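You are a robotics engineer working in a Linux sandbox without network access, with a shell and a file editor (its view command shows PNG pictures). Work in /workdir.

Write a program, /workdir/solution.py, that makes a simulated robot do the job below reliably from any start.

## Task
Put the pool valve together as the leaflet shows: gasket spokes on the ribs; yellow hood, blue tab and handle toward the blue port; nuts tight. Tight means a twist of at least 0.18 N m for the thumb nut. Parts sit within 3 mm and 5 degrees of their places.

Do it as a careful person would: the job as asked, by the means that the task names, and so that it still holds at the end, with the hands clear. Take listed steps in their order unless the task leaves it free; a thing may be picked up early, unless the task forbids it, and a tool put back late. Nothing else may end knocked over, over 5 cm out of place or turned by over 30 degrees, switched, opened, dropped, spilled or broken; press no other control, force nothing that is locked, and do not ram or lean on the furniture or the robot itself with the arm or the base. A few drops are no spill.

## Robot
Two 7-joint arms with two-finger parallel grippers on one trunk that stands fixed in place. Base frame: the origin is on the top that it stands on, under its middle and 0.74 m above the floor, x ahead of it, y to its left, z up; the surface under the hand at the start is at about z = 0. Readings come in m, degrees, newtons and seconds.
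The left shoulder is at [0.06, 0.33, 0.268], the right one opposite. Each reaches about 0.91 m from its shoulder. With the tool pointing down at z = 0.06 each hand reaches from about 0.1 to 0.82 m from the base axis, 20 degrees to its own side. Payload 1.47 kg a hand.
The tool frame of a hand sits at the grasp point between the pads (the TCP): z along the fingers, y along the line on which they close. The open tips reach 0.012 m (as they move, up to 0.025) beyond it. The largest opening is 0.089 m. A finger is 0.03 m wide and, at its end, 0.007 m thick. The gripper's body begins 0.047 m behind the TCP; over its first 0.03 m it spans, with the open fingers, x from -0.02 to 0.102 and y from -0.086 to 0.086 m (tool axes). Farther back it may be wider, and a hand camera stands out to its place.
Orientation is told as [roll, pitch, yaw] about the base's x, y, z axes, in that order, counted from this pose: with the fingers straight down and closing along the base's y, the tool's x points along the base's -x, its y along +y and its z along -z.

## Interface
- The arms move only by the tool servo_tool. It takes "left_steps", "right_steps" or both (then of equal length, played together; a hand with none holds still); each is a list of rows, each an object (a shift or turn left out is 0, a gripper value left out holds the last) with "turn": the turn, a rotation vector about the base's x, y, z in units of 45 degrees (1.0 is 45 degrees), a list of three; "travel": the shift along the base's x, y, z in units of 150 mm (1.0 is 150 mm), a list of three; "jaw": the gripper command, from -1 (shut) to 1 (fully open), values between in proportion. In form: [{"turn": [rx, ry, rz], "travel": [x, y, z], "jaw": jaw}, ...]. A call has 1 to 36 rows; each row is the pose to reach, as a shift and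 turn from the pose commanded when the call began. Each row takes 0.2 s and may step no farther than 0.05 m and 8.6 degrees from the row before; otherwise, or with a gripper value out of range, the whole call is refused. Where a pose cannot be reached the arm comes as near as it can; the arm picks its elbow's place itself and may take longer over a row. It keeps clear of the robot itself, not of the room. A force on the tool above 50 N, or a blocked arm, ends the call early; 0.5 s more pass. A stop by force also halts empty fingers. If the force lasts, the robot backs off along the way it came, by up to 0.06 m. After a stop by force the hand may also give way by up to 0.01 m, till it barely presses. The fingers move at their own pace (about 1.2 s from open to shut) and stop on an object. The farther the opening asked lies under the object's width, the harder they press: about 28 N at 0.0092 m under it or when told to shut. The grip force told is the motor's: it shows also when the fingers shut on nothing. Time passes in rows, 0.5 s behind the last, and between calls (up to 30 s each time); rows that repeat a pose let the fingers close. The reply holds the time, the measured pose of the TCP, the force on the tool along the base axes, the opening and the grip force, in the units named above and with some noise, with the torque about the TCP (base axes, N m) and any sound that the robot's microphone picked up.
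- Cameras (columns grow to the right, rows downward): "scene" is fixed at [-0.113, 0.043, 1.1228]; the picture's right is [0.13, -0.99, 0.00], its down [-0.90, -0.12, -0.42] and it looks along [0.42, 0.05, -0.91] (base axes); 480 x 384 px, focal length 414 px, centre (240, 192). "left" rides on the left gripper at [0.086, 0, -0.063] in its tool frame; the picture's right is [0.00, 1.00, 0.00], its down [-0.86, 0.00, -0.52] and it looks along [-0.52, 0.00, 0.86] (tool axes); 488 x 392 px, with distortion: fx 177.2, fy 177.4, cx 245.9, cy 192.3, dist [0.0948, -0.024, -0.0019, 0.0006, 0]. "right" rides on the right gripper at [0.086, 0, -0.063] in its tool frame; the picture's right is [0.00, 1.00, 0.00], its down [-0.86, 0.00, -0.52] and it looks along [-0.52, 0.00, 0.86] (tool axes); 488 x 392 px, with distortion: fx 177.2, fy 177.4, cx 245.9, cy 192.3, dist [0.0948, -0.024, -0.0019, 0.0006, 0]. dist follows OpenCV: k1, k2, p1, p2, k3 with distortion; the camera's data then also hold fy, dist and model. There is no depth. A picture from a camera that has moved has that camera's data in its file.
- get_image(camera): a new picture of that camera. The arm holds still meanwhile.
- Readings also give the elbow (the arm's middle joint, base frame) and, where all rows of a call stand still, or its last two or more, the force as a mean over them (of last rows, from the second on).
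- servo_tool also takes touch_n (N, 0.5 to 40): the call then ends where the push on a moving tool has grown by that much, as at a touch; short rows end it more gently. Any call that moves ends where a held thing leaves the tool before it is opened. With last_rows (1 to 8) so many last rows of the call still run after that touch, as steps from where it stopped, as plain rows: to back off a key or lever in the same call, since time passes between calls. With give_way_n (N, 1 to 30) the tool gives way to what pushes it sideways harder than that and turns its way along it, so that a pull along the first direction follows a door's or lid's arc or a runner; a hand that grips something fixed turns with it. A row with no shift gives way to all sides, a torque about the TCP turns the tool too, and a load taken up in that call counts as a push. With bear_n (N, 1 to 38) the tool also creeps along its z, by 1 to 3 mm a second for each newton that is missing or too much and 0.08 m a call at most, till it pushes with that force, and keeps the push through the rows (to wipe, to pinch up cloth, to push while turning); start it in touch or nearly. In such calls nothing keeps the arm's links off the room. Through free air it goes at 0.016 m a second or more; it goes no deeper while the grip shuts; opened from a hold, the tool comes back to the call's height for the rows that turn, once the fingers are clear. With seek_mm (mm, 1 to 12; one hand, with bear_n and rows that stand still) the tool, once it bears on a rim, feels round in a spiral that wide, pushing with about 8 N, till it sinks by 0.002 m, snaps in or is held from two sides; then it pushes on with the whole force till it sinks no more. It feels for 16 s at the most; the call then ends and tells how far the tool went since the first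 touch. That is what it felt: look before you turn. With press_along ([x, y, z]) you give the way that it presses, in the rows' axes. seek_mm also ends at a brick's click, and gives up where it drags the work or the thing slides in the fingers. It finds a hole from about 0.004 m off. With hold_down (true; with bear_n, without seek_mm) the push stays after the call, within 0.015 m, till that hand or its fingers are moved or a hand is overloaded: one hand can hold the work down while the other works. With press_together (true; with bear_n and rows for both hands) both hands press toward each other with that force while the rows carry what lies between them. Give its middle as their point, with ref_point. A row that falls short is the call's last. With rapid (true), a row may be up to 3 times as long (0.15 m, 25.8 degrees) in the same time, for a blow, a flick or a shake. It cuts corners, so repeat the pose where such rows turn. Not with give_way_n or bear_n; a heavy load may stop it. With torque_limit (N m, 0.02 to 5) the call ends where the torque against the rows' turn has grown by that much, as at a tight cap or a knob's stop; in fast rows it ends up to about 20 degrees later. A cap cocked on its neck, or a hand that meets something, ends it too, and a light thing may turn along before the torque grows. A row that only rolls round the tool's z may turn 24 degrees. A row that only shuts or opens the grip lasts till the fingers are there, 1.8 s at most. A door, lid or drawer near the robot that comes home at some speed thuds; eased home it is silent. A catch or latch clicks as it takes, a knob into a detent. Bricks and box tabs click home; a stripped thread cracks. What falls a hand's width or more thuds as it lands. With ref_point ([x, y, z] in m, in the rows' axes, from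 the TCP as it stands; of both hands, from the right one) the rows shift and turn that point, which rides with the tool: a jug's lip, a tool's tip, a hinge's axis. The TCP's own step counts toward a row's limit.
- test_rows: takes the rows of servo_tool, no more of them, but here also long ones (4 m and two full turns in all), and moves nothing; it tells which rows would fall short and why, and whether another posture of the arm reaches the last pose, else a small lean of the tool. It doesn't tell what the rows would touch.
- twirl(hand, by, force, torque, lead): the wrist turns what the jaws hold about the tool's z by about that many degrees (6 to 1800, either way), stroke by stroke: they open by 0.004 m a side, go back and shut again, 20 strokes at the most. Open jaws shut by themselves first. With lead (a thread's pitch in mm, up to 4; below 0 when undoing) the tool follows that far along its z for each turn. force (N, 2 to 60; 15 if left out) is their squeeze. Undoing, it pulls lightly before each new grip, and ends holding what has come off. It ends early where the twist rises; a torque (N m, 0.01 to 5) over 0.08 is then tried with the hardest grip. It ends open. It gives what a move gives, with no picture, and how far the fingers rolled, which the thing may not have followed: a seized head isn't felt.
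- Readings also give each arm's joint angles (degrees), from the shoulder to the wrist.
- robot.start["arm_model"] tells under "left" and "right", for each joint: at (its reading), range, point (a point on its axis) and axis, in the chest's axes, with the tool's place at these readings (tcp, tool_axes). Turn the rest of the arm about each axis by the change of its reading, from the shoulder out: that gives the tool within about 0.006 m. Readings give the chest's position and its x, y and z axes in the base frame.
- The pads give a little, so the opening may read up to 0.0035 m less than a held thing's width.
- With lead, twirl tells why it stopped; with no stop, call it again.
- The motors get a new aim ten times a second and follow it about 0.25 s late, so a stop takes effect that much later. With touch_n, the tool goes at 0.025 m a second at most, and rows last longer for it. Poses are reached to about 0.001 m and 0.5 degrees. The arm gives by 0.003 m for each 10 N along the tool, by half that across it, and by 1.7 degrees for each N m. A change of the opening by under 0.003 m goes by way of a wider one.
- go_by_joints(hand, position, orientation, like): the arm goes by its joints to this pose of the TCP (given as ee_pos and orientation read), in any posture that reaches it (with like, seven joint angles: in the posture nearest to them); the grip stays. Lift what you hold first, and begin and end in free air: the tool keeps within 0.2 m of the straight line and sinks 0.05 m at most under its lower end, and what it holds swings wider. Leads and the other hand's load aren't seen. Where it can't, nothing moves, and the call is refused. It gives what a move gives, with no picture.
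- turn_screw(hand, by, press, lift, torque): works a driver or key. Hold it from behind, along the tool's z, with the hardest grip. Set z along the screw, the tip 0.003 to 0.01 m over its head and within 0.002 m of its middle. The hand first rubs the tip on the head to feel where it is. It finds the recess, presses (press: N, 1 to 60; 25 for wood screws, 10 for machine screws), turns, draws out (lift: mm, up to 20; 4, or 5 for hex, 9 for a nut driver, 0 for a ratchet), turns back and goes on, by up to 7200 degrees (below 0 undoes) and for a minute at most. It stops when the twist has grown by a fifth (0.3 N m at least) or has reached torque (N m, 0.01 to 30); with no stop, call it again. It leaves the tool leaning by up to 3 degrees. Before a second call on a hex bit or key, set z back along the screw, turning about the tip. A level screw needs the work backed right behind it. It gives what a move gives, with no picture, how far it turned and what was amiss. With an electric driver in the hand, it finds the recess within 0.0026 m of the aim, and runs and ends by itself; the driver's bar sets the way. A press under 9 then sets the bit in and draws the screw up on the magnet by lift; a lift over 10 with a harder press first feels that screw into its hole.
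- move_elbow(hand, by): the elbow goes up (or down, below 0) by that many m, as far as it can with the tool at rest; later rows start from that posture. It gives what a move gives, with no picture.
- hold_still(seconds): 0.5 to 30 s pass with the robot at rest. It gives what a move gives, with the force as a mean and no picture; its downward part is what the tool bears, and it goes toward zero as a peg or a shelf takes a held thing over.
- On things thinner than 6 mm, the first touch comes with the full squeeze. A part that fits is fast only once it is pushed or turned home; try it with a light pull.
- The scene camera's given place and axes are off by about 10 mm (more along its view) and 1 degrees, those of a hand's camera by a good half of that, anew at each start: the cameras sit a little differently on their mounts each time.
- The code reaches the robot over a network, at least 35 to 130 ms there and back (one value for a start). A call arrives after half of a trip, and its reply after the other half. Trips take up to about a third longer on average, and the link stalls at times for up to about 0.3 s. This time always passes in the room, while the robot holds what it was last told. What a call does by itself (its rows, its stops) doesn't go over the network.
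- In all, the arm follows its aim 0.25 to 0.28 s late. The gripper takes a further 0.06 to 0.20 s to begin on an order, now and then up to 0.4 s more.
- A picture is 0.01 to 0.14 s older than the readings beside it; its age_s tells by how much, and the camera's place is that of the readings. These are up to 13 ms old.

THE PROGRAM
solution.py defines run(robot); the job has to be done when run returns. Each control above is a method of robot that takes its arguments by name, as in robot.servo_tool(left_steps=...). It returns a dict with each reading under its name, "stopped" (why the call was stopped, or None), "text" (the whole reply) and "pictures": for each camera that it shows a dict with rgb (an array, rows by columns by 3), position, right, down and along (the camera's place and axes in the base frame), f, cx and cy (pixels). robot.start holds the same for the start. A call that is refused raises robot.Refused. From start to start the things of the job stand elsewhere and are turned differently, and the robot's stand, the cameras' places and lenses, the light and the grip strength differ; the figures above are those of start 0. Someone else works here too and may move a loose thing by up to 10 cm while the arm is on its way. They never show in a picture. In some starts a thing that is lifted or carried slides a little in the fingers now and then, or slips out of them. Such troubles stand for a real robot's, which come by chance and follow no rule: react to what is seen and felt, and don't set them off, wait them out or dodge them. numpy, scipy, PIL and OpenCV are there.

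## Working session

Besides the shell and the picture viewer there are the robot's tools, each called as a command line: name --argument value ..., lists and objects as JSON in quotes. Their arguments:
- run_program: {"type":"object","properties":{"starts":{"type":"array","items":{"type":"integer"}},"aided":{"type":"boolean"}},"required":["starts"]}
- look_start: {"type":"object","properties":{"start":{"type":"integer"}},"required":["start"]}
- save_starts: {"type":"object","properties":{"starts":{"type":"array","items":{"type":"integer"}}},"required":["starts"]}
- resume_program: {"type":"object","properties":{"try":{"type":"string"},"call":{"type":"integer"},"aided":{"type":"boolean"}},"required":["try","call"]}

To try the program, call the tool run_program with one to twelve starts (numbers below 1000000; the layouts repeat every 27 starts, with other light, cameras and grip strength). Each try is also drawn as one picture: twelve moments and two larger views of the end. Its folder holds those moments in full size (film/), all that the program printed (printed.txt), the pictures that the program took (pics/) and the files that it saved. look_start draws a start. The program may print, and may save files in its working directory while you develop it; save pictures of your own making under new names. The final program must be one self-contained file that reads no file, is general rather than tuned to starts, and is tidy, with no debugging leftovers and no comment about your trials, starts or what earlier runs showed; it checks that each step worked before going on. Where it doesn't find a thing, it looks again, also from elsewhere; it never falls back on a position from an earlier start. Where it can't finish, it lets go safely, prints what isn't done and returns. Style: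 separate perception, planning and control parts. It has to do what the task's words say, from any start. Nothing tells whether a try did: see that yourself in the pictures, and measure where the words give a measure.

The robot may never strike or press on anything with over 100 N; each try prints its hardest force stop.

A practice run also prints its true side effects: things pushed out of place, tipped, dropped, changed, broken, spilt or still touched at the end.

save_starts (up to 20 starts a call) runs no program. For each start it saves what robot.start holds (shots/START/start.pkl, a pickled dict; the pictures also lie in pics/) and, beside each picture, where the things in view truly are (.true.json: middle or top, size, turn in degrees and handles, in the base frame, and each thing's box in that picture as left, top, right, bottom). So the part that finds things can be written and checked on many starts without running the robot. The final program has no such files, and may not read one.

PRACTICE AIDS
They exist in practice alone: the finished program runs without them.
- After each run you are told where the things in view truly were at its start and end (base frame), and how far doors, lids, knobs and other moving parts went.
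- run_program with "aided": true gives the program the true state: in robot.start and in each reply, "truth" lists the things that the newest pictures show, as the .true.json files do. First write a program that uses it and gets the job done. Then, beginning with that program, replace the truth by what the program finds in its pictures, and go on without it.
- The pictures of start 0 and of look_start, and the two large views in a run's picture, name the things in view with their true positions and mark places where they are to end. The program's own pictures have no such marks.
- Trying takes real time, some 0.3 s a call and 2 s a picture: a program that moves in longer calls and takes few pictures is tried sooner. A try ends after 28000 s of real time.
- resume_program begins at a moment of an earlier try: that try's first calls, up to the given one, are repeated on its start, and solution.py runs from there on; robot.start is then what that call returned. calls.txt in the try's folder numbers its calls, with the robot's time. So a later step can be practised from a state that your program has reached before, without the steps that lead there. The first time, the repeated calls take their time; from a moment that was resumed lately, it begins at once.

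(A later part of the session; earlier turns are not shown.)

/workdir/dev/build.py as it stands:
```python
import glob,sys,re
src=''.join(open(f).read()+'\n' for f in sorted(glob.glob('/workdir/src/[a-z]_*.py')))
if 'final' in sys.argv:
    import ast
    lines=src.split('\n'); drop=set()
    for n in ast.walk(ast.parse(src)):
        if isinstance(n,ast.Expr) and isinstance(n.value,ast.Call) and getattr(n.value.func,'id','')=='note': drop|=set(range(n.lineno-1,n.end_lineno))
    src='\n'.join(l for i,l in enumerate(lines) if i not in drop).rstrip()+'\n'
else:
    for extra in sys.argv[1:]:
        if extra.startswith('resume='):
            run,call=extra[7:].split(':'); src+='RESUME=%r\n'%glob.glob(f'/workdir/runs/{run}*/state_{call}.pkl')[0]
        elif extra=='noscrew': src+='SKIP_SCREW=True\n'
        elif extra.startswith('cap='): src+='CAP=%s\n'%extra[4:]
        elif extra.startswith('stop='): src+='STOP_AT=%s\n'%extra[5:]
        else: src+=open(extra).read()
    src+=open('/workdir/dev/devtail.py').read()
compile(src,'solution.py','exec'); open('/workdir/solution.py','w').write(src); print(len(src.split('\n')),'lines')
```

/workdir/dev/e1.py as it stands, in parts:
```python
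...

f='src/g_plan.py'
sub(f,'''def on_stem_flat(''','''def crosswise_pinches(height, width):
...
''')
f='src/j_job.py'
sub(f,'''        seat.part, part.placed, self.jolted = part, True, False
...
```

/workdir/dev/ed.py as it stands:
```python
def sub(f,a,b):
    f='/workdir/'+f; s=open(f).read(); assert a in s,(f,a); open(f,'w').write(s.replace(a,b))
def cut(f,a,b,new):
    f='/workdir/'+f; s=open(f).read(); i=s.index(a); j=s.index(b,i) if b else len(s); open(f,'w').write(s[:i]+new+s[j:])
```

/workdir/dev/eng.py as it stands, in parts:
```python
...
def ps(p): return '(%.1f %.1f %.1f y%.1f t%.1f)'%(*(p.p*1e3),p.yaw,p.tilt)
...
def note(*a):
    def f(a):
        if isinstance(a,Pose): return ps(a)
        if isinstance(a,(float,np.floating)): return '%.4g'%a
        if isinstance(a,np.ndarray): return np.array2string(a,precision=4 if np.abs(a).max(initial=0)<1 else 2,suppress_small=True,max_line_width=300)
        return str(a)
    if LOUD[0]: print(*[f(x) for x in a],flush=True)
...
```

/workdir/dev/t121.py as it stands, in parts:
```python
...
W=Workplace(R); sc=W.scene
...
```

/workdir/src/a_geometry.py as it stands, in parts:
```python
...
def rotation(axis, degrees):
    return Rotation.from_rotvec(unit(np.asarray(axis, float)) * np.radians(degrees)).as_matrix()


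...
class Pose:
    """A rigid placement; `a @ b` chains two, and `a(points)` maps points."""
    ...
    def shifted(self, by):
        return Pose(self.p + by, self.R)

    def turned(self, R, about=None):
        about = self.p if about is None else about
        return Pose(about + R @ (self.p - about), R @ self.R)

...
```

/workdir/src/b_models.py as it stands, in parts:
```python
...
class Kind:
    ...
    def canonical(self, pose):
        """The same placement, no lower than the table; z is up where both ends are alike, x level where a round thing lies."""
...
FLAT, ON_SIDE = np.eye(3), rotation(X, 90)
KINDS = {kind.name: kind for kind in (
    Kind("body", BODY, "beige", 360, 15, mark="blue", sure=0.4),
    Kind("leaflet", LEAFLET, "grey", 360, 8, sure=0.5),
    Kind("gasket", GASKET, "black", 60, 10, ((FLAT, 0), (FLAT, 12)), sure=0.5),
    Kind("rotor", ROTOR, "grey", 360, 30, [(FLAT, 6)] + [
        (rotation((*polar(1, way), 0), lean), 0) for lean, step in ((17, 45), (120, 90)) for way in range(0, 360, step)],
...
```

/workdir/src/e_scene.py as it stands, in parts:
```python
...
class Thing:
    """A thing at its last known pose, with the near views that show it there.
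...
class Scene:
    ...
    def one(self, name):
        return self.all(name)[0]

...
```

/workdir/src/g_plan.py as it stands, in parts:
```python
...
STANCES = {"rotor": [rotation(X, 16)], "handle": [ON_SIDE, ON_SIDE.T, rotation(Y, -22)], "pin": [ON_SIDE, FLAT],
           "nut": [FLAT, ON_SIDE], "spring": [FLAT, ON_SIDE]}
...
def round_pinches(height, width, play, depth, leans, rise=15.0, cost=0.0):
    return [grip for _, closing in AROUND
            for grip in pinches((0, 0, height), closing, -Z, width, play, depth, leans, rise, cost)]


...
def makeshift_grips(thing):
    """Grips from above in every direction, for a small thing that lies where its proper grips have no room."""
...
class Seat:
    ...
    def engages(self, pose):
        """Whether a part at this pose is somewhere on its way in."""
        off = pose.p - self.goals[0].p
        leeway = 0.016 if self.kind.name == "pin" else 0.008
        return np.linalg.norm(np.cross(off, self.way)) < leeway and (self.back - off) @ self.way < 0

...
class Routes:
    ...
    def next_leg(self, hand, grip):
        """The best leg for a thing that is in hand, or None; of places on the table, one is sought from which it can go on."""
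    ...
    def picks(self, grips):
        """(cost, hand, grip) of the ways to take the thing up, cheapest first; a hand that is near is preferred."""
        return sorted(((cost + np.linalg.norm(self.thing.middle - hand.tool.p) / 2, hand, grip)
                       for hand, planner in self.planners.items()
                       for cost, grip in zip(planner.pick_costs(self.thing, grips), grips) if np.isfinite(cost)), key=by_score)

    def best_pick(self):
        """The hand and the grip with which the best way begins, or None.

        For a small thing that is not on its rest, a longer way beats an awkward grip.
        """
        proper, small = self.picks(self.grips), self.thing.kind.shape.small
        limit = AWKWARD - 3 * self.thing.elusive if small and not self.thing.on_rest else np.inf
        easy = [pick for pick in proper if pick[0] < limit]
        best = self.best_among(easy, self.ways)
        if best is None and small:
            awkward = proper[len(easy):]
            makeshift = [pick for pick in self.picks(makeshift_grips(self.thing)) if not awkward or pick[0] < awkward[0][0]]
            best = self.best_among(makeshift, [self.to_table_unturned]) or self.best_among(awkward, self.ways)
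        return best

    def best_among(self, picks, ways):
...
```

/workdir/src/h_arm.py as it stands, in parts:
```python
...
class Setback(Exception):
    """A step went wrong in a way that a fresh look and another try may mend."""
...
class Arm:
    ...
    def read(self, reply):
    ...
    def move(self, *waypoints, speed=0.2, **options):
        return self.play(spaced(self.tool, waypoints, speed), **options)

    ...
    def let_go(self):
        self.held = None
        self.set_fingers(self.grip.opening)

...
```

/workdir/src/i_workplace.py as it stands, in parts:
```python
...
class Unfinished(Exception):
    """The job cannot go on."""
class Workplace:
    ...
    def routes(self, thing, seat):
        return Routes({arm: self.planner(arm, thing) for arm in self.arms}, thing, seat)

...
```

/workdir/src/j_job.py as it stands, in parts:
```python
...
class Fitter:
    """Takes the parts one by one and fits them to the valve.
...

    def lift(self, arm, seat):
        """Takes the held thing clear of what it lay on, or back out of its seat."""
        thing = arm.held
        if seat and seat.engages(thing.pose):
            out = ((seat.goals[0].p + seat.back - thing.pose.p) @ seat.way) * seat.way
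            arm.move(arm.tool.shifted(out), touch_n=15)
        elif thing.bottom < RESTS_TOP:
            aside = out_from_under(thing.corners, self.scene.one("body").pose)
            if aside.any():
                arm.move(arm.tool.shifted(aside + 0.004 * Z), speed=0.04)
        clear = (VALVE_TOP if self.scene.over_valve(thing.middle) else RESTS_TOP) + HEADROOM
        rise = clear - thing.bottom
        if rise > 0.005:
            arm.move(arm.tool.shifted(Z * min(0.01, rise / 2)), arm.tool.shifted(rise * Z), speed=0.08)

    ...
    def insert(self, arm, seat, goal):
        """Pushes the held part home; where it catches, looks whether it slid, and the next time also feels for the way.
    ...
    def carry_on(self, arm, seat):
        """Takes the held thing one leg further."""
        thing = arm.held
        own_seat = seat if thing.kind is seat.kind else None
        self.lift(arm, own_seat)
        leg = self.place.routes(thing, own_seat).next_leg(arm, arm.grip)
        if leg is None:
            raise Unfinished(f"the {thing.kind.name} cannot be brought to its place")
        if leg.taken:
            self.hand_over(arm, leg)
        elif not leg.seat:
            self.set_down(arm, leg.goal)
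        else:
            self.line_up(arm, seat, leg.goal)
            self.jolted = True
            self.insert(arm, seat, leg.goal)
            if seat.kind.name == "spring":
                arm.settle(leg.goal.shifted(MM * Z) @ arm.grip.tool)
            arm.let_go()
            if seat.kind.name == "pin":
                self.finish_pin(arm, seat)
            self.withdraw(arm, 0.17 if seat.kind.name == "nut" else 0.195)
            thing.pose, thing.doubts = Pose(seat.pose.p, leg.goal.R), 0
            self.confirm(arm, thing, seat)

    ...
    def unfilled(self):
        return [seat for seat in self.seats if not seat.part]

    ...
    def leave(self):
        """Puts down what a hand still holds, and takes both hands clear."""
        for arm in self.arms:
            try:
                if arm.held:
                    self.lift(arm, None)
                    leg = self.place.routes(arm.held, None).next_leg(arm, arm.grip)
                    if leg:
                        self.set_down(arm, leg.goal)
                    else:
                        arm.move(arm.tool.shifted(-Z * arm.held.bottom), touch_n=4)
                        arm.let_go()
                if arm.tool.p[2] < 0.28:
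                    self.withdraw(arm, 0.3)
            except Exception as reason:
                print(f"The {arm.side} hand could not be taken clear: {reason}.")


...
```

```bash
cd /workdir; awk '/STEP .* handle/{f=1} /STEP .* pin/{f=0} f' runs/043_start232/notes.txt | grep -v "picture\|travel\|settled" | cut -c1-220 | head -90
```

```text
 203.7 STEP 3 handle after call 116 
 211.1   squared (339.7 99.7 155.1 y-89.8 t179.5) 0.008 [-0.05  0.01  0.01] 
 213.2 choose handle (474.5 -18.2 35.7 y-76.7 t1.5) to_seat 0.6613 left (474.0 -14.9 64.7 y-76.7 t178.5) | err [-0.9 -0.1  0.6] true y-76 t0
 221.3   track handle 0.8767 (475.1 -17.8 32.5 y-76.4 t0.6) 2 | err [ 0.   0.3 -1.9] true y-76 t0
 227.9   at grip [ 0.7642  0.5845 -0.2342] None 
 229.2   clasp handle 0.0256 0.0252 
 234.3   before handle (338.4 102.4 180.8 y-90.4 t0.1) | err [ 0.2  0.1 -0.1] true y-90 t1
 234.3   regard handle (338.5 100.9 179.0 y-89.7 t1.5) 0.3255 | err [ 0.7 -1.5 -0.7] true y-90 t1
 234.3    loose handle (338.5 96.7 181.8 y-89.8 t0.1) 0.469 | err [ 0.7 -5.5  0.9] true y-90 t1
 234.3    final handle (338.5 96.7 181.8 y-89.8 t0.1) | err [ 0.7 -5.5  0.9] true y-90 t1
 236.7   insert [-0.41 -0.33 29.22] [ 0.0557  0.0746 -0.1341] None 
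 236.7   insert [-0.41 -0.33 29.22] [ 0.0557  0.0746 -0.1341] None 
 236.7   insert [-0.41 -0.33 29.22] [ 0.0557  0.0746 -0.1341] None 
 238.5    call 140 servo_tool stopped in row 7 (left hand): the force on the tool changed by as much as was asked; the commanded pose now lies on the row's line, as far along as the tool got [] 
 238.5   insert [ 0.19 -0.73 25.52] [ 0.0557  0.0746 -0.1341] stopped in row 7 (left hand): the force on the tool changed by as much as was asked; the commanded pose now lies on the row's line, as far along as the tool g
 239.6   before handle (340.4 99.1 152.5 y-90.3 t0.1) | err [ 0.1 -5.1  1.6] true y-90 t0
 239.6   regard handle (340.5 100.1 154.1 y-90.5 t0.8) 0.4878 | err [ 0.  -4.1  2.7] true y-90 t0
 239.6    loose handle (340.3 100.7 153.7 y-90.4 t0.9) 0.5069 | err [-0.  -3.5  2.2] true y-90 t0
 239.6    final handle (340.5 100.1 154.1 y-90.5 t0.8) | err [ 0.  -4.1  2.7] true y-90 t0
 239.6   insert [ 0.4   0.13 27.14] [ 0.6829  0.4237 -0.3985] None 
 239.6   insert [ 0.4   0.13 27.14] [ 0.6829  0.4237 -0.3985] None 
 239.6   insert [ 0.4   0.13 27.14] [ 0.6829  0.4237 -0.3985] None 
 241.8    call 143 servo_tool stopped in row 7 (left hand): the force on the tool changed by as much as was asked; the commanded pose now lies on the row's line, as far along as the tool got [] 
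 241.8   insert [ 0.08 -1.58 24.39] [-0.2183  0.129  -0.6977] stopped in row 7 (left hand): the force on the tool changed by as much as was asked; the commanded pose now lies on the row's line, as far along as the tool g
 241.8 SETBACK the handle did not go in 
 246.1   before handle (340.9 100.7 182.4 y-90.0 t0.4) | err [-0.1 -4.5  2.3] true y-90 t1
 246.1   regard handle (340.7 101.0 181.0 y-89.8 t0.4) 0.457 | err [-0.1 -4.3  1.4] true y-90 t1
 246.1    loose handle (340.8 101.4 180.4 y-89.9 t1.1) 0.4595 | err [-0.1 -3.9  1.4] true y-90 t1
 246.1    final handle (340.7 101.0 181.0 y-89.8 t0.4) | err [-0.1 -4.3  1.4] true y-90 t1
 248.4   insert [ 0.32  0.08 29.35] [ 0.164  -0.0495  0.2986] None 
 248.4   insert [ 0.32  0.08 29.35] [ 0.164  -0.0495  0.2986] None 
 248.4   insert [ 0.32  0.08 29.35] [ 0.164  -0.0495  0.2986] None 
 250.0    call 151 servo_tool stopped in row 5 (left hand): the force on the tool changed by as much as was asked; the commanded pose now lies on the row's line, as far along as the tool got [] 
 250.0   insert [ 0.42 -0.16 25.36] [ 0.064  -0.0493  0.2986] stopped in row 5 (left hand): the force on the tool changed by as much as was asked; the commanded pose now lies on the row's line, as far along as the tool g
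 251.1   before handle (340.5 99.8 152.4 y-89.8 t0.1) | err [-0.4 -4.5  1.4] true y-90 t1
 251.1   regard handle (340.4 100.1 153.4 y-89.8 t1.1) 0.5417 | err [-0.4 -4.1  1.6] true y-90 t1
 251.1    loose handle (340.4 100.2 153.3 y-89.8 t1.1) 0.5494 | err [-0.4 -4.   1.5] true y-90 t1
 251.1    final handle (340.4 100.1 153.4 y-89.8 t1.1) | err [-0.4 -4.1  1.6] true y-90 t1
 251.1   insert [ 0.32  0.16 26.36] [1.11 0.12 0.36] None 
 251.1   insert [ 0.32  0.16 26.36] [1.11 0.12 0.36] None 
 251.1   insert [ 0.32  0.16 26.36] [1.11 0.12 0.36] None 
 253.4    call 154 servo_tool stopped in row 7 (left hand): the force on the tool changed by as much as was asked; the commanded pose now lies on the row's line, as far along as the tool got [] 
 253.4   insert [ 0.16 -1.47 23.2 ] [0.8128 0.019  0.2581] stopped in row 7 (left hand): the force on the tool changed by as much as was asked; the commanded pose now lies on the row's line, as far along as the tool got 
 256.9    call 155 servo_tool stopped in row 1 (left hand): it sank and bears again, or is held from two sides; the commanded pose is now the measured one [] 
 256.9   insert [-0.37 -2.36  2.68] [1.72 0.72 0.26] stopped in row 1 (left hand): it sank and bears again, or is held from two sides; the commanded pose is now the measured one 
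 256.9   insert [-0.37 -2.36  2.68] [1.72 0.72 0.26] stopped in row 1 (left hand): it sank and bears again, or is held from two sides; the commanded pose is now the measured one 
 256.9   insert [-0.37 -2.36  2.68] [1.72 0.72 0.26] stopped in row 1 (left hand): it sank and bears again, or is held from two sides; the commanded pose is now the measured one 
 262.5    call 156 servo_tool stopped in row 25 (left hand): the force on the tool changed by as much as was asked; the commanded pose now lies on the row's line, as far along as the tool got [] 
 262.5   insert [ 0.03 -2.76  2.68] [1.72 0.72 0.26] stopped in row 25 (left hand): the force on the tool changed by as much as was asked; the commanded pose now lies on the row's line, as far along as the tool got 
 268.1   insert [ 0.6  -3.15  3.  ] [1.52 0.82 0.35] None 
 268.1   insert [ 0.6  -3.15  3.  ] [1.52 0.82 0.35] None 
 268.1   insert [ 0.6  -3.15  3.  ] [1.52 0.82 0.35] None 
 271.5    call 158 servo_tool stopped in row 14 (left hand): the force on the tool changed by as much as was asked; the commanded pose now lies on the row's line, as far along as the tool got [] 
 271.5   insert [ 0.39 -3.    2.89] [1.61 0.62 0.35] stopped in row 14 (left hand): the force on the tool changed by as much as was asked; the commanded pose now lies on the row's line, as far along as the tool got 
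 288.7   insert [-0.17 -3.99  2.62] [1.4  0.55 3.05] None 
 288.7   insert [-0.17 -3.99  2.62] [1.4  0.55 3.05] None 
 288.7   insert [-0.17 -3.99  2.62] [1.4  0.55 3.05] None 
 291.9    call 160 servo_tool stopped in row 13 (left hand): the force on the tool changed by as much as was asked; the commanded pose now lies on the row's line, as far along as the tool got [] 
 291.9   insert [-0.27 -3.89  2.62] [1.4  0.55 3.05] stopped in row 13 (left hand): the force on the tool changed by as much as was asked; the commanded pose now lies on the row's line, as far along as the tool got 
 291.9 SETBACK the handle did not go in 
 295.1 choose handle (465.6 630.0 7.8 y0.0 t22.0) to_seat 1.455 left (451.0 630.0 33.1 y0.0 t158.0) | err [ 169.   572.  -125.5] true y-90 t1
 300.3   before handle (464.7 629.6 66.2 y-0.0 t21.9) | err [ 3.1 -0.5  2.9] true y0 t23
 300.3   regard handle (463.6 629.6 60.7 y-0.3 t23.1) 0.577 | err [ 1.7 -0.6 -1.7] true y0 t23
 300.3    loose handle (462.9 629.6 59.4 y-0.3 t23.6) 0.6222 | err [ 0.9 -0.6 -2.6] true y0 t23
 300.3    final handle (463.6 629.6 60.7 y-0.3 t23.1) | err [ 1.7 -0.6 -1.7] true y0 t23
 318.4   squared (339.6 100.6 155.0 y89.9 t179.8) 0.0082 [ 0.    0.01 -0.05] 
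 320.6 choose handle (464.7 631.8 7.9 y0.2 t21.8) to_seat 1.443 left (450.2 631.9 33.3 y0.2 t158.2) | err [  3.1   1.9 -55.5] true y0 t23
 333.1   track handle 0.8927 (464.3 632.3 5.5 y0.2 t21.2) 2 | err [ 0.9  0.5 -3.5] true y0 t22
 339.3   at grip [-0.2365 -0.4138  0.052 ] None 
 340.6   clasp handle 0.025 0.0252 
 347.5   before handle (340.2 100.3 183.8 y-90.1 t0.2) | err [ 0.1 -1.  -0.1] true y-90 t1
 347.5   regard handle (340.2 99.2 182.5 y-90.0 t2.1) 0.4519 | err [ 0.2 -2.2  0.2] true y-90 t1
 347.5    loose handle (340.1 97.4 185.5 y-90.0 t0.6) 0.5005 | err [ 0.1 -3.8  1.2] true y-90 t1
 347.5    final handle (340.2 99.2 182.5 y-90.0 t2.1) | err [ 0.2 -2.2  0.2] true y-90 t1
 349.8   insert [-0.54 -0.4  30.39] [ 0.1572  0.1387 -0.3414] None 
 349.8   insert [-0.54 -0.4  30.39] [ 0.1572  0.1387 -0.3414] None 
 349.8   insert [-0.54 -0.4  30.39] [ 0.1572  0.1387 -0.3414] None 
 352.6    call 194 servo_tool stopped in row 11 (left hand): the force on the tool changed by as much as was asked; the commanded pose now lies on the row's line, as far along as the tool got [] 
 352.6   insert [ 0.01 -0.55 19.1 ] [ 0.0582  0.2395 -0.3377] stopped in row 11 (left hand): the force on the tool changed by as much as was asked; the commanded pose now lies on the row's line, as far along as the tool 
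 353.7   before handle (339.7 99.8 146.3 y-90.5 t0.2) | err [ 0.3 -2.5  0.4] true y-91 t2
 353.7   regard handle (339.9 99.3 146.7 y-90.6 t0.3) 0.5335 | err [ 0.4 -2.9  0.8] true y-91 t2
 353.7    loose handle (339.9 98.9 147.0 y-90.7 t0.4) 0.5229 | err [ 0.3 -3.4  1. ] true y-91 t2
 353.7    final handle (339.9 99.3 146.7 y-90.6 t0.3) | err [ 0.4 -2.9  0.8] true y-91 t2
 353.7   insert [-0.17 -0.64 19.67] [ 0.0213  0.2582 -0.5218] None 
 353.7   insert [-0.17 -0.64 19.67] [ 0.0213  0.2582 -0.5218] None 
 353.7   insert [-0.17 -0.64 19.67] [ 0.0213  0.2582 -0.5218] None 
 355.5    call 197 servo_tool stopped in row 5 (left hand): the force on the tool changed by as much as was asked; the commanded pose now lies on the row's line, as far along as the tool got [] 
 355.5   insert [-0.22 -0.78 19.46] [ 0.122   0.3574 -0.5178] stopped in row 5 (left hand): the force on the tool changed by as much as was asked; the commanded pose now lies on the row's line, as far along as the tool g
 358.6    call 198 servo_tool stopped in row 1 (left hand): it sank and bears again, or is held from two sides; the commanded pose is now the measured one [] 
 358.6   insert [ 0.1773 -0.3483 -0.6935] [-0.3795  0.1613 -0.526 ] stopped in row 1 (left hand): it sank and bears again, or is held from two sides; the commanded pose is now the measured one 
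```

```bash
cd /workdir; python3 - <<'E'
import sys; sys.path.insert(0,'dev')
from ed import *
sub('src/j_job.py','''    def lift(self, arm, seat):
        """Takes the held thing clear of what it lay on, or back out of its seat."""
        thing = arm.held
        if seat and seat.engages(thing.pose):
            out = ((seat.goals[0].p + seat.back - thing.pose.p) @ seat.way) * seat.way
            arm.move(arm.tool.shifted(out), touch_n=15)
''','''    def lift(self, arm):
        """Takes the held thing clear of what it lay on, or back out of its seat."""
        thing = arm.held
        seat = next((seat for seat in self.unfilled() if seat.kind is thing.kind and seat.engages(thing.pose)), None)
        if seat:
            out = ((seat.goals[0].p + seat.back - thing.pose.p) @ seat.way) * seat.way
            if not arm.move(arm.tool.shifted(out), touch_n=15) and thing.kind.name == "pin":
                arm.let_go()
                thing.astray, thing.doubts = True, 0
                raise Setback("the pin is stuck")
''')
sub('src/j_job.py','''        own_seat = seat if thing.kind is seat.kind else None
        self.lift(arm, own_seat)
        leg = self.place.routes(thing, own_seat).next_leg(arm, arm.grip)
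''','''        self.lift(arm)
        leg = self.place.routes(thing, seat if thing.kind is seat.kind else None).next_leg(arm, arm.grip)
''')
sub('src/j_job.py','''            try:
                if arm.held:
                    self.lift(arm, None)
                    leg =''','''            try:
                if arm.held:
                    with suppress(Setback):
                        self.lift(arm)
                if arm.held:
                    leg =''')
sub('src/g_plan.py','''        if best is None and small:
            awkward = proper[len(easy):]
            makeshift = [pick for pick in self.picks(makeshift_grips(self.thing)) if not awkward or pick[0] < awkward[0][0]]
''','''        if best is None and small:
            awkward = proper[len(easy):]
            in_handle = self.seat and self.seat.kind.name == "pin" and self.seat.engages(self.thing.pose)
            makeshift = [pick for pick in self.picks([] if in_handle else makeshift_grips(self.thing))
                         if not awkward or pick[0] < awkward[0][0]]
''')
E
cat > dev/x_stand.py <<'E'

# ---- practice: only the pin; it is stood on its head, lost, and has to be laid down again ----
_seats_on = seats_on
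def seats_on(body): return [s for s in _seats_on(body) if s.kind.name == 'pin']
_grips_for = grips_for
_EXTRA = []
def grips_for(name, on_rest): return _EXTRA if _EXTRA and name == 'pin' else _grips_for(name, on_rest)
_pin_stances = list(STANCES['pin'])
_see = Fitter.see_to_pin
def _see_first(F, pin, seat):
    if not hasattr(F, '_downs'): pin.doubts = 2
    _see(F, pin, seat)
Fitter.see_to_pin = _see_first
_set_down = Fitter.set_down
def _set_down_standing(F, arm, goal):
    thing = arm.held
    _set_down(F, arm, goal)
    F._downs = getattr(F, '_downs', 0) + 1
    if F._downs == 1:
        note('FAULT stand it up'); STANCES['pin'] = [FLAT]; thing.doubts = 2
        _EXTRA[:] = round_pinches(-1, 16, 12, 13.2, (61,), rise=13.2)
    elif F._downs == 2:
        note('FAULT stands', thing.pose); STANCES['pin'] = _pin_stances; thing.astray = True; _EXTRA.clear()
        raise Setback('lost on purpose')
Fitter.set_down = _set_down_standing
def _stop(F, arm, seat, goal): raise Unfinished('far enough')
Fitter.line_up = _stop
E
cat > dev/t125.py <<'E'
exec(open('/workdir/dev/t121.py').read().split("K=KINDS")[0])
K=KINDS['pin']; seat=seats_on(sc.one('body').pose)[-1]
STANCES['pin']=[FLAT]
pin=Thing(K,Pose((0.5,-0.3,0.008),rotation(Z,90)@ON_SIDE)); pin.doubts=2; sc.things.append(pin)
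Rr=W.routes(pin,seat); Rr.grips=round_pinches(-1, 16, 12, 13.2, (61,), rise=13.2)
pick=Rr.best_pick(); leg=Rr.next_leg(*pick); print(leg.cost,ps(leg.goal))
sc.things.remove(pin); STANCES['pin']=[ON_SIDE,FLAT]
for pose in (seat.pose, seat.pose.turned(rotation(Z,5)@rotation(np.cross(seat.way,Z),9),seat.pose.p)):
    pin=Thing(K,K.canonical(pose)); pin.doubts=2; sc.things.append(pin); pick=W.routes(pin,seat).best_pick(); print(pick and (pick[1].makeshift,pick[1].width)); sc.things.remove(pin)
E
cd dev; OPENBLAS_NUM_THREADS=1 python3 t125.py; cd ..; python3 dev/build.py cap=330 dev/x_stand.py
```

```text
choose pin (500.0 -300.0 8.0 y90.0 t90.0) table 5.655 right (511.1 -300.0 29.9 y-0.0 t151.0)
2.739040142046383 (540.0 -330.0 15.6 y-10.0 t0.0)
choose pin (327.8 100.0 139.4 y89.8 t90.0) table 1.487 right (311.8 100.1 158.5 y-0.2 t180.0)
(False, 0.016)
None
2611 lines
```

run_program --starts '[236,237,238,239]' --aided true

```text
start 236: the program ran to its end; ended at 205 s after 114 calls; force stops 0; side effects: none; picture: runs/044_start236/film.png
truly, at the start (base frame, m): spoked gasket middle [0.444, 0.313, 0.004], turned -89.0 degrees; valve rotor middle [0.227, 0.399, 0.052], turned -169.0 degrees; thrust washer middle [0.238, 0.253, 0.003], turned 125.0 degrees; valve spring middle [0.464, 0.43, 0.012], turned -68.0 degrees; valve cover middle [0.211, 0.037, 0.021], turned 65.0 degrees; valve handle middle [0.643, -0.171, 0.013], turned 123.0 degrees; handle pin middle [0.512, -0.093, 0.018], turned -111.0 degrees; thumb nut middle [0.413, -0.082, 0.009], turned 63.0 degrees; thumb nut middle [0.399, -0.307, 0.009], turned 147.0 degrees; thumb nut middle [0.274, -0.161, 0.009], turned -128.0 degrees; handle rest middle [0.48, 0.026,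 0.017], turned -90.0 degrees; leaflet middle [0.634, 0.227, 0.133], turned -88.0 degrees; pin holder middle [0.512, -0.093, 0.009], turned -111.0 degrees; gasket rest middle [0.34, 0.41, 0.006], turned -90.0 degrees
truly, at the end (base frame, m): spoked gasket middle [0.444, 0.313, 0.004], turned -89.0 degrees; valve rotor middle [0.227, 0.399, 0.052], turned -169.0 degrees; thrust washer middle [0.238, 0.253, 0.003], turned 125.0 degrees; valve spring middle [0.464, 0.43, 0.012], turned -68.0 degrees; valve cover middle [0.211, 0.037, 0.021], turned 65.0 degrees; valve handle middle [0.643, -0.171, 0.013], turned 123.0 degrees; handle pin middle [0.511, -0.212, 0.008], turned 30.0 degrees; thumb nut middle [0.413, -0.082, 0.009], turned 63.0 degrees; thumb nut middle [0.399, -0.307, 0.009], turned 147.0 degrees; thumb nut middle [0.274, -0.161, 0.009], turned -128.0 degrees; thumb nut middle [0.13, -0.221, 0.009], turned -55.0 degrees; pin holder middle [0.512, -0.092, 0.009], turned -112.0 degrees; handle rest middle [0.48, 0.026, 0.017], turned -90.0 degrees
Setback: lost on purpose.
Stopped: far enough. Not fitted: pin.
END clock 205 real 298

start 237: the program ran to its end; ended at 217 s after 116 calls; force stops 0; side effects: none; picture: runs/044_start237/film.png
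truly, at the start (base frame, m): spoked gasket middle [0.282, 0.331, 0.016], turned -35.0 degrees; valve rotor middle [0.421, 0.562, 0.052], turned -127.0 degrees; thrust washer middle [0.108, 0.118, 0.003], turned 86.0 degrees; valve spring middle [0.423, 0.33, 0.012], turned 24.0 degrees; valve cover middle [0.295, -0.047, 0.021], turned 94.0 degrees; valve handle middle [0.484, -0.132, 0.013], turned 175.0 degrees; handle pin middle [0.418, -0.217, 0.018], turned -107.0 degrees; thumb nut middle [0.166, -0.151, 0.009], turned -172.0 degrees; thumb nut middle [0.396, -0.288, 0.009], turned -121.0 degrees; thumb nut middle [0.427, 0.157, 0.009], turned 118.0 degrees; thumb nut middle [0.22, -0.303, 0.009], turned 19.0 degrees; leaflet middle [0.61, 0.193, 0.133], turned -98.0 degrees; handle rest middle [0.43, -0.024, 0.017], turned -90.0 degrees; pin holder middle [0.418, -0.217, 0.009], turned -107.0 degrees
truly, at the end (base frame, m): spoked gasket middle [0.282, 0.331, 0.016], turned -35.0 degrees; valve rotor middle [0.421, 0.562, 0.052], turned -127.0 degrees; thrust washer middle [0.108, 0.118, 0.003], turned 86.0 degrees; valve spring middle [0.423, 0.33, 0.012], turned 24.0 degrees; valve cover middle [0.295, -0.047, 0.021], turned 94.0 degrees; valve handle middle [0.484, -0.132, 0.013], turned 175.0 degrees; handle pin middle [0.57, 0.51, 0.008], turned 0.0 degrees; thumb nut middle [0.166, -0.151, 0.009], turned -172.0 degrees; thumb nut middle [0.396, -0.288, 0.009], turned -121.0 degrees; thumb nut middle [0.427, 0.157, 0.009], turned 118.0 degrees; thumb nut middle [0.22, -0.303, 0.009], turned 19.0 degrees; leaflet middle [0.61, 0.193, 0.133], turned -98.0 degrees; rotor rest middle [0.29, 0.51, 0.011], turned -90.0 degrees; gasket rest middle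 [0.285, 0.376, 0.006], turned -98.0 degrees
Setback: lost on purpose.
Stopped: far enough. Not fitted: pin.
END clock 217 real 322

start 238: the program ran to its end; ended at 208 s after 128 calls; force stops 0; side effects: none; picture: runs/044_start238/film.png
truly, at the start (base frame, m): spoked gasket middle [0.492, 0.205, 0.004], turned -84.0 degrees; valve rotor middle [0.464, 0.529, 0.055], turned 161.0 degrees; valve spring middle [0.541, 0.305, 0.012], turned 138.0 degrees; valve cover middle [0.218, -0.023, 0.021], turned 96.0 degrees; valve handle middle [0.48, 0.008, 0.013], turned 116.0 degrees; handle pin middle [0.453, -0.319, 0.018], turned -66.0 degrees; thumb nut middle [0.387, -0.18, 0.009], turned -73.0 degrees; thumb nut middle [0.194, -0.23, 0.009], turned 12.0 degrees; thumb nut middle [0.525, -0.233, 0.009], turned -85.0 degrees; thumb nut middle [0.378, -0.257, 0.009], turned 93.0 degrees; pin holder middle [0.453, -0.319, 0.009], turned -66.0 degrees; handle rest middle [0.48, -0.074, 0.017], turned -90.0 degrees; gasket rest middle [0.34, 0.31, 0.006], turned -90.0 degrees
truly, at the end (base frame, m): spoked gasket middle [0.492, 0.205, 0.004], turned -84.0 degrees; valve rotor middle [0.464, 0.529, 0.055], turned 161.0 degrees; thrust washer middle [0.459, 0.132, 0.003], turned -76.0 degrees; valve spring middle [0.541, 0.305, 0.012], turned 138.0 degrees; valve cover middle [0.218, -0.023, 0.021], turned 96.0 degrees; valve handle middle [0.48, 0.008, 0.013], turned 116.0 degrees; handle pin middle [0.568, -0.423, 0.008], turned -90.0 degrees; thumb nut middle [0.387, -0.18, 0.009], turned -73.0 degrees; thumb nut middle [0.194, -0.23, 0.009], turned 12.0 degrees; thumb nut middle [0.525, -0.233, 0.009], turned -85.0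 degrees; thumb nut middle [0.378, -0.257, 0.009], turned 93.0 degrees; pin holder middle [0.453, -0.319, 0.009], turned -66.0 degrees
Setback: the fingers missed the pin.
Setback: lost on purpose.
Stopped: far enough. Not fitted: pin.
END clock 208 real 296

start 239: the program ran to its end; ended at 210 s after 115 calls; force stops 0; side effects: none; picture: runs/044_start239/film.png
truly, at the start (base frame, m): spoked gasket middle [0.502, 0.357, 0.004], turned -84.0 degrees; valve rotor middle [0.249, 0.401, 0.052], turned -75.0 degrees; thrust washer middle [0.144, 0.018, 0.003], turned -29.0 degrees; valve spring middle [0.457, 0.145, 0.012], turned -83.0 degrees; valve cover middle [0.335, -0.235, 0.021], turned 90.0 degrees; valve handle middle [0.098, -0.16, 0.013], turned 89.0 degrees; handle pin middle [0.395, -0.401, 0.018], turned -107.0 degrees; thumb nut middle [0.325, -0.413, 0.009], turned 69.0 degrees; thumb nut middle [0.573, -0.308, 0.009], turned -32.0 degrees; thumb nut middle [0.315, -0.484, 0.009], turned -90.0 degrees; thumb nut middle [0.458, -0.245, 0.009], turned -28.0 degrees; handle rest middle [0.48, -0.174, 0.017], turned -90.0 degrees; pin holder middle [0.395, -0.401, 0.009], turned -107.0 degrees; gasket rest middle [0.34, 0.21, 0.006], turned -90.0 degrees; leaflet middle [0.687, -0.052, 0.133], turned -89.0 degrees
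truly, at the end (base frame, m): spoked gasket middle [0.502, 0.357, 0.004], turned -84.0 degrees; valve rotor middle [0.249, 0.401, 0.052], turned -75.0 degrees; thrust washer middle [0.144, 0.018, 0.003], turned -29.0 degrees; valve spring middle [0.457, 0.145, 0.012], turned -83.0 degrees; valve cover middle [0.335, -0.235, 0.021], turned 90.0 degrees; valve handle middle [0.098, -0.16, 0.013], turned 89.0 degrees; handle pin middle [0.51, -0.508, 0.008], turned -31.0 degrees; thumb nut middle [0.325, -0.413, 0.009], turned 69.0 degrees; thumb nut middle [0.573, -0.308, 0.009], turned -32.0 degrees; thumb nut middle [0.315, -0.484, 0.009], turned -90.0 degrees; thumb nut middle [0.458, -0.245, 0.009], turned -28.0 degrees; pin holder middle [0.393, -0.401, 0.009], turned -106.0 degrees; handle rest middle [0.48, -0.174, 0.017], turned -90.0 degrees
Setback: lost on purpose.
Stopped: far enough. Not fitted: pin.
END clock 210 real 301
```

```bash
cd /workdir; cp final_v2.py solution.py; for s in 236 237 238 239; do echo == $s; awk '/STEP .* pin/{f=1} /Traceback/{f=0} f' runs/044_start$s/notes.txt | grep -v "picture\|travel\|settled\|before pin\|regard pin\|loose pin" | cut -c1-190 ; done
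```

```text
== 236
  67.0 STEP 0 pin after call 41 
  67.0 choose pin (505.4 -90.0 17.3 y67.5 t88.9) table 7.867 right (508.0 -91.1 41.1 y-22.5 t163.1) | err [ 0.6  0.  -0.6] true y-111 t90
  95.6   track pin 0.6863 (504.9 -89.9 17.6 y68.5 t88.9) 2 | err [ 0.2  0.2 -0.2] true y-111 t90
 102.3   at grip [0.2754 0.2984 0.8173] None 
 103.5   clasp pin 0.0156 0.016 
 105.0 choose pin (443.2 -213.9 8.0 y120.0 t90.0) to_seat 0.4286 right (429.4 -221.9 27.1 y30.0 t180.0) | err [ -62. -117.  -10.] true y-111 t90
 108.8    final pin (442.6 -213.5 66.0 y119.5 t90.5) | err [ 0.4  0.3 -0.1] true y-61 t91
 114.6 FAULT stand it up 
 114.6 choose pin (441.1 -214.8 8.2 y119.9 t90.1) table 5.719 right (450.8 -209.3 30.1 y29.9 t150.9) | err [ -1.1  -1.  -57.8] true y-61 t91
 122.8   track pin 0.6497 (441.9 -214.9 7.6 y120.4 t89.6) 2 | err [-0.4  0.  -0.4] true y-60 t90
 128.9   at grip [-0.3844 -0.4269  0.1845] None 
 130.3   clasp pin 0.016 0.016 
 131.8 choose pin (480.0 -210.0 15.7 y0.0 t0.0) to_seat 5.652 left (458.1 -210.0 26.8 y-0.0 t119.0) | err [31.   1.  15.5] true y-60 t90
 138.5    final pin (479.9 -210.5 73.6 y-10.2 t0.2) | err [-0.1 -0.5  1.4] true y172 t1
 142.2    call 76 servo_tool stopped in row 2 (right hand): the force on the tool changed by as much as was asked; the commanded pose now lies on the row's line, as far along as the tool got
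 145.6 FAULT stands (480.5 -209.4 16.8 y0.0 t0.2) 
 145.6 SETBACK lost on purpose 
 157.2 find pin [ 0.4806 -0.2094  0.0246] 0.4023 (480.3 -209.6 16.0 y-0.8 t0.2) | err [ 0.3 -0.6 -0.2] true y170 t0
 167.2   track pin 0.5439 (480.3 -209.5 15.5 y-0.2 t0.3) 2 | err [ 0.3 -0.5 -0.7] true y170 t0
 167.2 choose pin (480.3 -209.5 15.6 y0.0 t0.3) to_seat 6.584 right (494.5 -212.0 30.6 y-9.8 t144.9) | err [ 0.3 -0.5 -0.6] true y170 t0
 177.0   track pin 0.4056 (480.3 -209.4 15.8 y0.0 t0.1) 4 | err [ 0.3 -0.4 -0.4] true y170 t0
 187.2   at grip [ 0.7134 -0.5759 -0.3772] None 
 188.6   clasp pin 0.0161 0.016 
== 237
  73.9 STEP 0 pin after call 45 
  73.9 choose pin (410.6 -213.1 17.9 y65.3 t91.4) table 7.719 left (389.5 -203.4 40.6 y-24.7 t163.4) | err [-0.3  0.6 -0.3] true y-107 t90
 102.8   track pin 0.6993 (411.0 -215.5 18.7 y74.8 t89.2) 2 | err [ 0.5 -0.6  0.8] true y-107 t90
 110.8   at grip [1.53 0.4  0.34] None 
 112.0   clasp pin 0.0155 0.016 
 113.4 choose pin (563.2 506.1 8.0 y120.0 t90.0) to_seat 1.159 left (549.4 498.1 27.1 y30.0 t180.0) | err [152. 727. -10.] true y-107 t90
 121.2    final pin (565.0 505.7 61.5 y118.3 t89.9) | err [-0.1  0.4 -2.5] true y-62 t91
 127.4 FAULT stand it up 
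 127.4 choose pin (563.1 504.9 8.4 y120.1 t90.5) table 6.207 left (572.9 510.5 30.2 y30.1 t150.5) | err [ -2.1  -0.2 -55.7] true y-62 t91
 134.9   track pin 0.7783 (560.9 506.5 7.8 y120.5 t89.2) 2 | err [ 0.6  0.4 -0.1] true y-60 t90
 141.2   at grip [-1.71 -0.43 -1.  ] None 
 142.6   clasp pin 0.0159 0.016 
 144.2 choose pin (570.0 510.0 16.6 y0.0 t0.0) to_seat 5.648 left (562.5 530.6 27.7 y-70.0 t119.0) | err [ 3.   0.  16.4] true y-60 t90
 150.0    final pin (569.6 509.9 75.7 y20.2 t1.0) | err [-0.5 -0.2  1.5] true y179 t1
 156.3 FAULT stands (570.3 509.3 17.6 y-0.0 t0.4) 
 156.3 SETBACK lost on purpose 
 167.8 find pin [0.5702 0.5093 0.0254] 0.479 (570.6 509.2 16.9 y0.4 t0.9) | err [0.4 0.2 0.7] true y179 t0
 178.6   track pin 0.608 (570.4 509.4 16.2 y0.0 t0.3) 2 | err [0.4 0.4 0. ] true y179 t0
 178.6 choose pin (570.4 509.4 16.2 y0.0 t0.3) to_seat 5.853 left (568.0 523.6 31.3 y100.1 t145.3) | err [0.4 0.4 0. ] true y179 t0
 189.0   track pin 0.5338 (570.5 509.4 16.1 y-1.3 t0.3) 4 | err [ 0.5  0.4 -0.1] true y179 t0
 197.5   at grip [-0.3959 -0.147  -0.1288] None 
 198.7   clasp pin 0.0155 0.016 
== 238
  66.9 STEP 0 pin after call 42 
  66.9 choose pin (445.7 -321.8 18.5 y113.7 t89.7) table 7.896 right (448.7 -320.5 42.2 y23.7 t162.3) | err [-0.1  0.3  0.6] true y-66 t90
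  96.5   track pin 0.6939 (446.1 -321.9 18.4 y113.7 t88.8) 2 | err [0.3 0.3 0.6] true y-66 t90
 103.1   at grip [ 0.142  -0.3858 -0.1057] None 
 104.5   clasp pin 0.0158 0.016 
 105.8 choose pin (502.2 -420.0 8.0 y90.0 t90.0) to_seat 0.1505 right (486.2 -420.0 27.1 y-0.0 t180.0) | err [  57. -101.  -10.] true y-66 t90
 108.9    final pin (503.4 -420.7 64.5 y89.7 t90.2) | err [ 0.2  0.3 -0.5] true y-90 t91
 114.6 FAULT stand it up 
 114.6 choose pin (501.6 -419.2 8.0 y90.2 t90.2) table 5.56 right (512.8 -419.2 29.9 y0.2 t150.8) | err [ -1.6   1.8 -57. ] true y-90 t91
 122.6   track pin 0.6267 (501.5 -418.2 7.7 y90.1 t88.8) 2 | err [ 0.3 -0.2 -0.1] true y-89 t90
 129.9   at grip [0.8175 0.0562 0.3022] None 
 131.2   clasp pin 0.006 0.016 
 134.7 SETBACK the fingers missed the pin 
 137.6 choose pin (501.5 -418.2 8.3 y90.0 t88.8) to_table_unturned 0.5942 right (519.3 -418.1 26.8 y-0.0 t180.0) | err [ 0.3 -0.2  0.5] true y-89 t90
 146.3   track pin 0.6317 (501.0 -416.5 8.4 y80.8 t88.5) 2 | err [1.7 0.3 0.6] true y-90 t90
 155.2   at grip [ 0.5222 -0.2915 -0.0596] None 
 156.5   clasp pin 0.0059 0.006 
 158.1 choose pin (532.3 -418.8 8.3 y80.8 t88.8) to_seat 3.537 right (542.8 -420.5 30.5 y-9.2 t152.2) | err [33.  -2.   0.5] true y-90 t90
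 160.0    final pin (531.3 -420.0 65.2 y80.8 t89.0) | err [ 1.  -0.3 -0.7] true y-99 t90
 163.4    call 97 servo_tool stopped in row 2 (right hand): the force on the tool changed by as much as was asked; the commanded pose now lies on the row's line, as far along as the tool got
 166.3 FAULT stands (533.5 -418.2 8.4 y80.8 t88.6) 
 166.3 SETBACK lost on purpose 
 177.3 find pin [ 0.5412 -0.4195  0.0086] 0.5788 (532.4 -418.7 8.6 y81.1 t90.5) | err [0.1 0.  0.6] true y-99 t90
 177.3 choose pin (532.4 -418.7 8.6 y81.1 t90.5) to_seat 0.1576 right (516.8 -416.3 27.9 y-8.9 t179.5) | err [0.1 0.  0.6] true y-99 t90
 186.7   track pin 0.7241 (532.9 -418.7 7.3 y81.5 t89.5) 2 | err [ 0.6  0.1 -0.6] true y-99 t90
 194.7   at grip [ 0.2818  0.1243 -0.2861] None 
 196.0   clasp pin 0.0156 0.016 
== 239
  69.0 STEP 0 pin after call 42 
  69.0 choose pin (387.2 -399.0 18.6 y74.4 t90.8) table 7.906 right (390.8 -400.0 42.3 y-15.6 t161.2) | err [-0.2 -0.1  0.5] true y-107 t90
  98.7   track pin 0.6473 (387.8 -399.6 17.2 y77.4 t89.4) 2 | err [ 0.5 -0.3 -0.7] true y-107 t90
 106.7    call 55 servo_tool stopped in row 1 (right hand): the force on the tool changed by as much as was asked; the commanded pose now lies on the row's line, as far along as the tool got
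 106.7   at grip [0.21 0.07 1.37] stopped in row 1 (right hand): the force on the tool changed by as much as was asked; the commanded pose now lies on the row's line, as far along as the too
 108.4   clasp pin 0.0156 0.016 
 110.0 choose pin (443.2 -506.1 8.0 y60.0 t90.0) to_seat 0.3788 right (429.4 -498.1 27.1 y-30.0 t180.0) | err [  55. -109.  -10.] true y-107 t90
 113.1    final pin (442.9 -505.5 65.0 y56.9 t89.7) | err [ 0.4 -0.7  0.1] true y-124 t90
 119.1 FAULT stand it up 
 119.1 choose pin (445.0 -506.7 8.0 y60.0 t90.0) table 5.549 right (454.6 -512.2 29.9 y-30.0 t151.0) | err [  2.8  -1.6 -57. ] true y-124 t90
 127.4   track pin 0.7626 (443.8 -507.0 7.5 y60.4 t89.5) 2 | err [-0.4  0.2 -0.5] true y-120 t90
 135.7   at grip [-0.4893  0.8572 -0.0957] None 
 137.2   clasp pin 0.016 0.016 
 138.8 choose pin (510.0 -510.0 16.5 y0.0 t0.0) to_seat 5.565 right (517.5 -489.4 27.6 y-110.0 t119.0) | err [59.   1.  16.3] true y-120 t90
 144.7    final pin (510.2 -508.2 77.0 y-40.2 t0.3) | err [ 0.1 -0.2  1.8] true y142 t1
 150.8 FAULT stands (511.3 -510.6 17.3 y-0.0 t0.3) 
 150.8 SETBACK lost on purpose 
 162.9 find pin [ 0.5112 -0.5106  0.0251] 0.4314 (510.5 -510.9 16.5 y-1.4 t0.3) | err [-0.6  0.1  0.3] true y142 t0
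 173.3   track pin 0.5759 (510.4 -511.0 15.6 y-4.4 t0.2) 2 | err [-0.7 -0.  -0.6] true y142 t0
 173.3 choose pin (510.4 -511.0 15.6 y-0.0 t0.2) to_seat 5.701 right (523.8 -506.1 30.6 y20.0 t145.2) | err [-0.7 -0.  -0.6] true y142 t0
 184.1   track pin 0.404 (510.4 -511.0 15.8 y-1.1 t0.4) 4 | err [-0.6 -0.  -0.4] true y142 t0
 191.7   at grip [ 0.0524 -0.6376 -0.4999] None 
 193.1   clasp pin 0.0157 0.016 
```

```bash
cd /workdir; python3 dev/build.py final; python3 dev/unused.py; grep -n "note(\|traceback\|truth\|pickle\|open(" solution.py; awk 'length>135' solution.py | wc -l; cp solution.py cand_v3.py; rm -rf src_v3; cp -r src src_v3; sed -n 1,40p solution.py
```

```text
2465 lines
unused []
undefined []
long []
0
"""Assembles the pool valve: gasket, rotor, washer, spring, cover, four thumb nuts, handle and pin.

Perception fits models of the parts to the hand cameras' pictures, planning chooses grips and
collision-free ways, and control fits the parts in the leaflet's order and checks each one.
"""

import re
from contextlib import suppress
from copy import copy
from functools import cached_property, lru_cache, partial
from itertools import product
from operator import itemgetter

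import cv2
import numpy as np
from scipy.linalg import block_diag
from scipy.ndimage import gaussian_filter, map_coordinates, maximum_filter
from scipy.spatial import ConvexHull
from scipy.spatial.transform import Rotation, Slerp

# ======================================================================================
# Geometry: poses and solids
# ======================================================================================

MM = 0.001
X, Y, Z = np.eye(3)
by_score = itemgetter(0)


def unit(v):
    return v / np.maximum(np.linalg.norm(v, axis=-1, keepdims=True), 1e-12)


def rotation(axis, degrees):
    return Rotation.from_rotvec(unit(np.asarray(axis, float)) * np.radians(degrees)).as_matrix()


def turn_between(a, b):
    """Rotation vector in degrees that takes the orientation a to b."""
    return Rotation.from_matrix(b @ a.T).as_rotvec(degrees=True)
```

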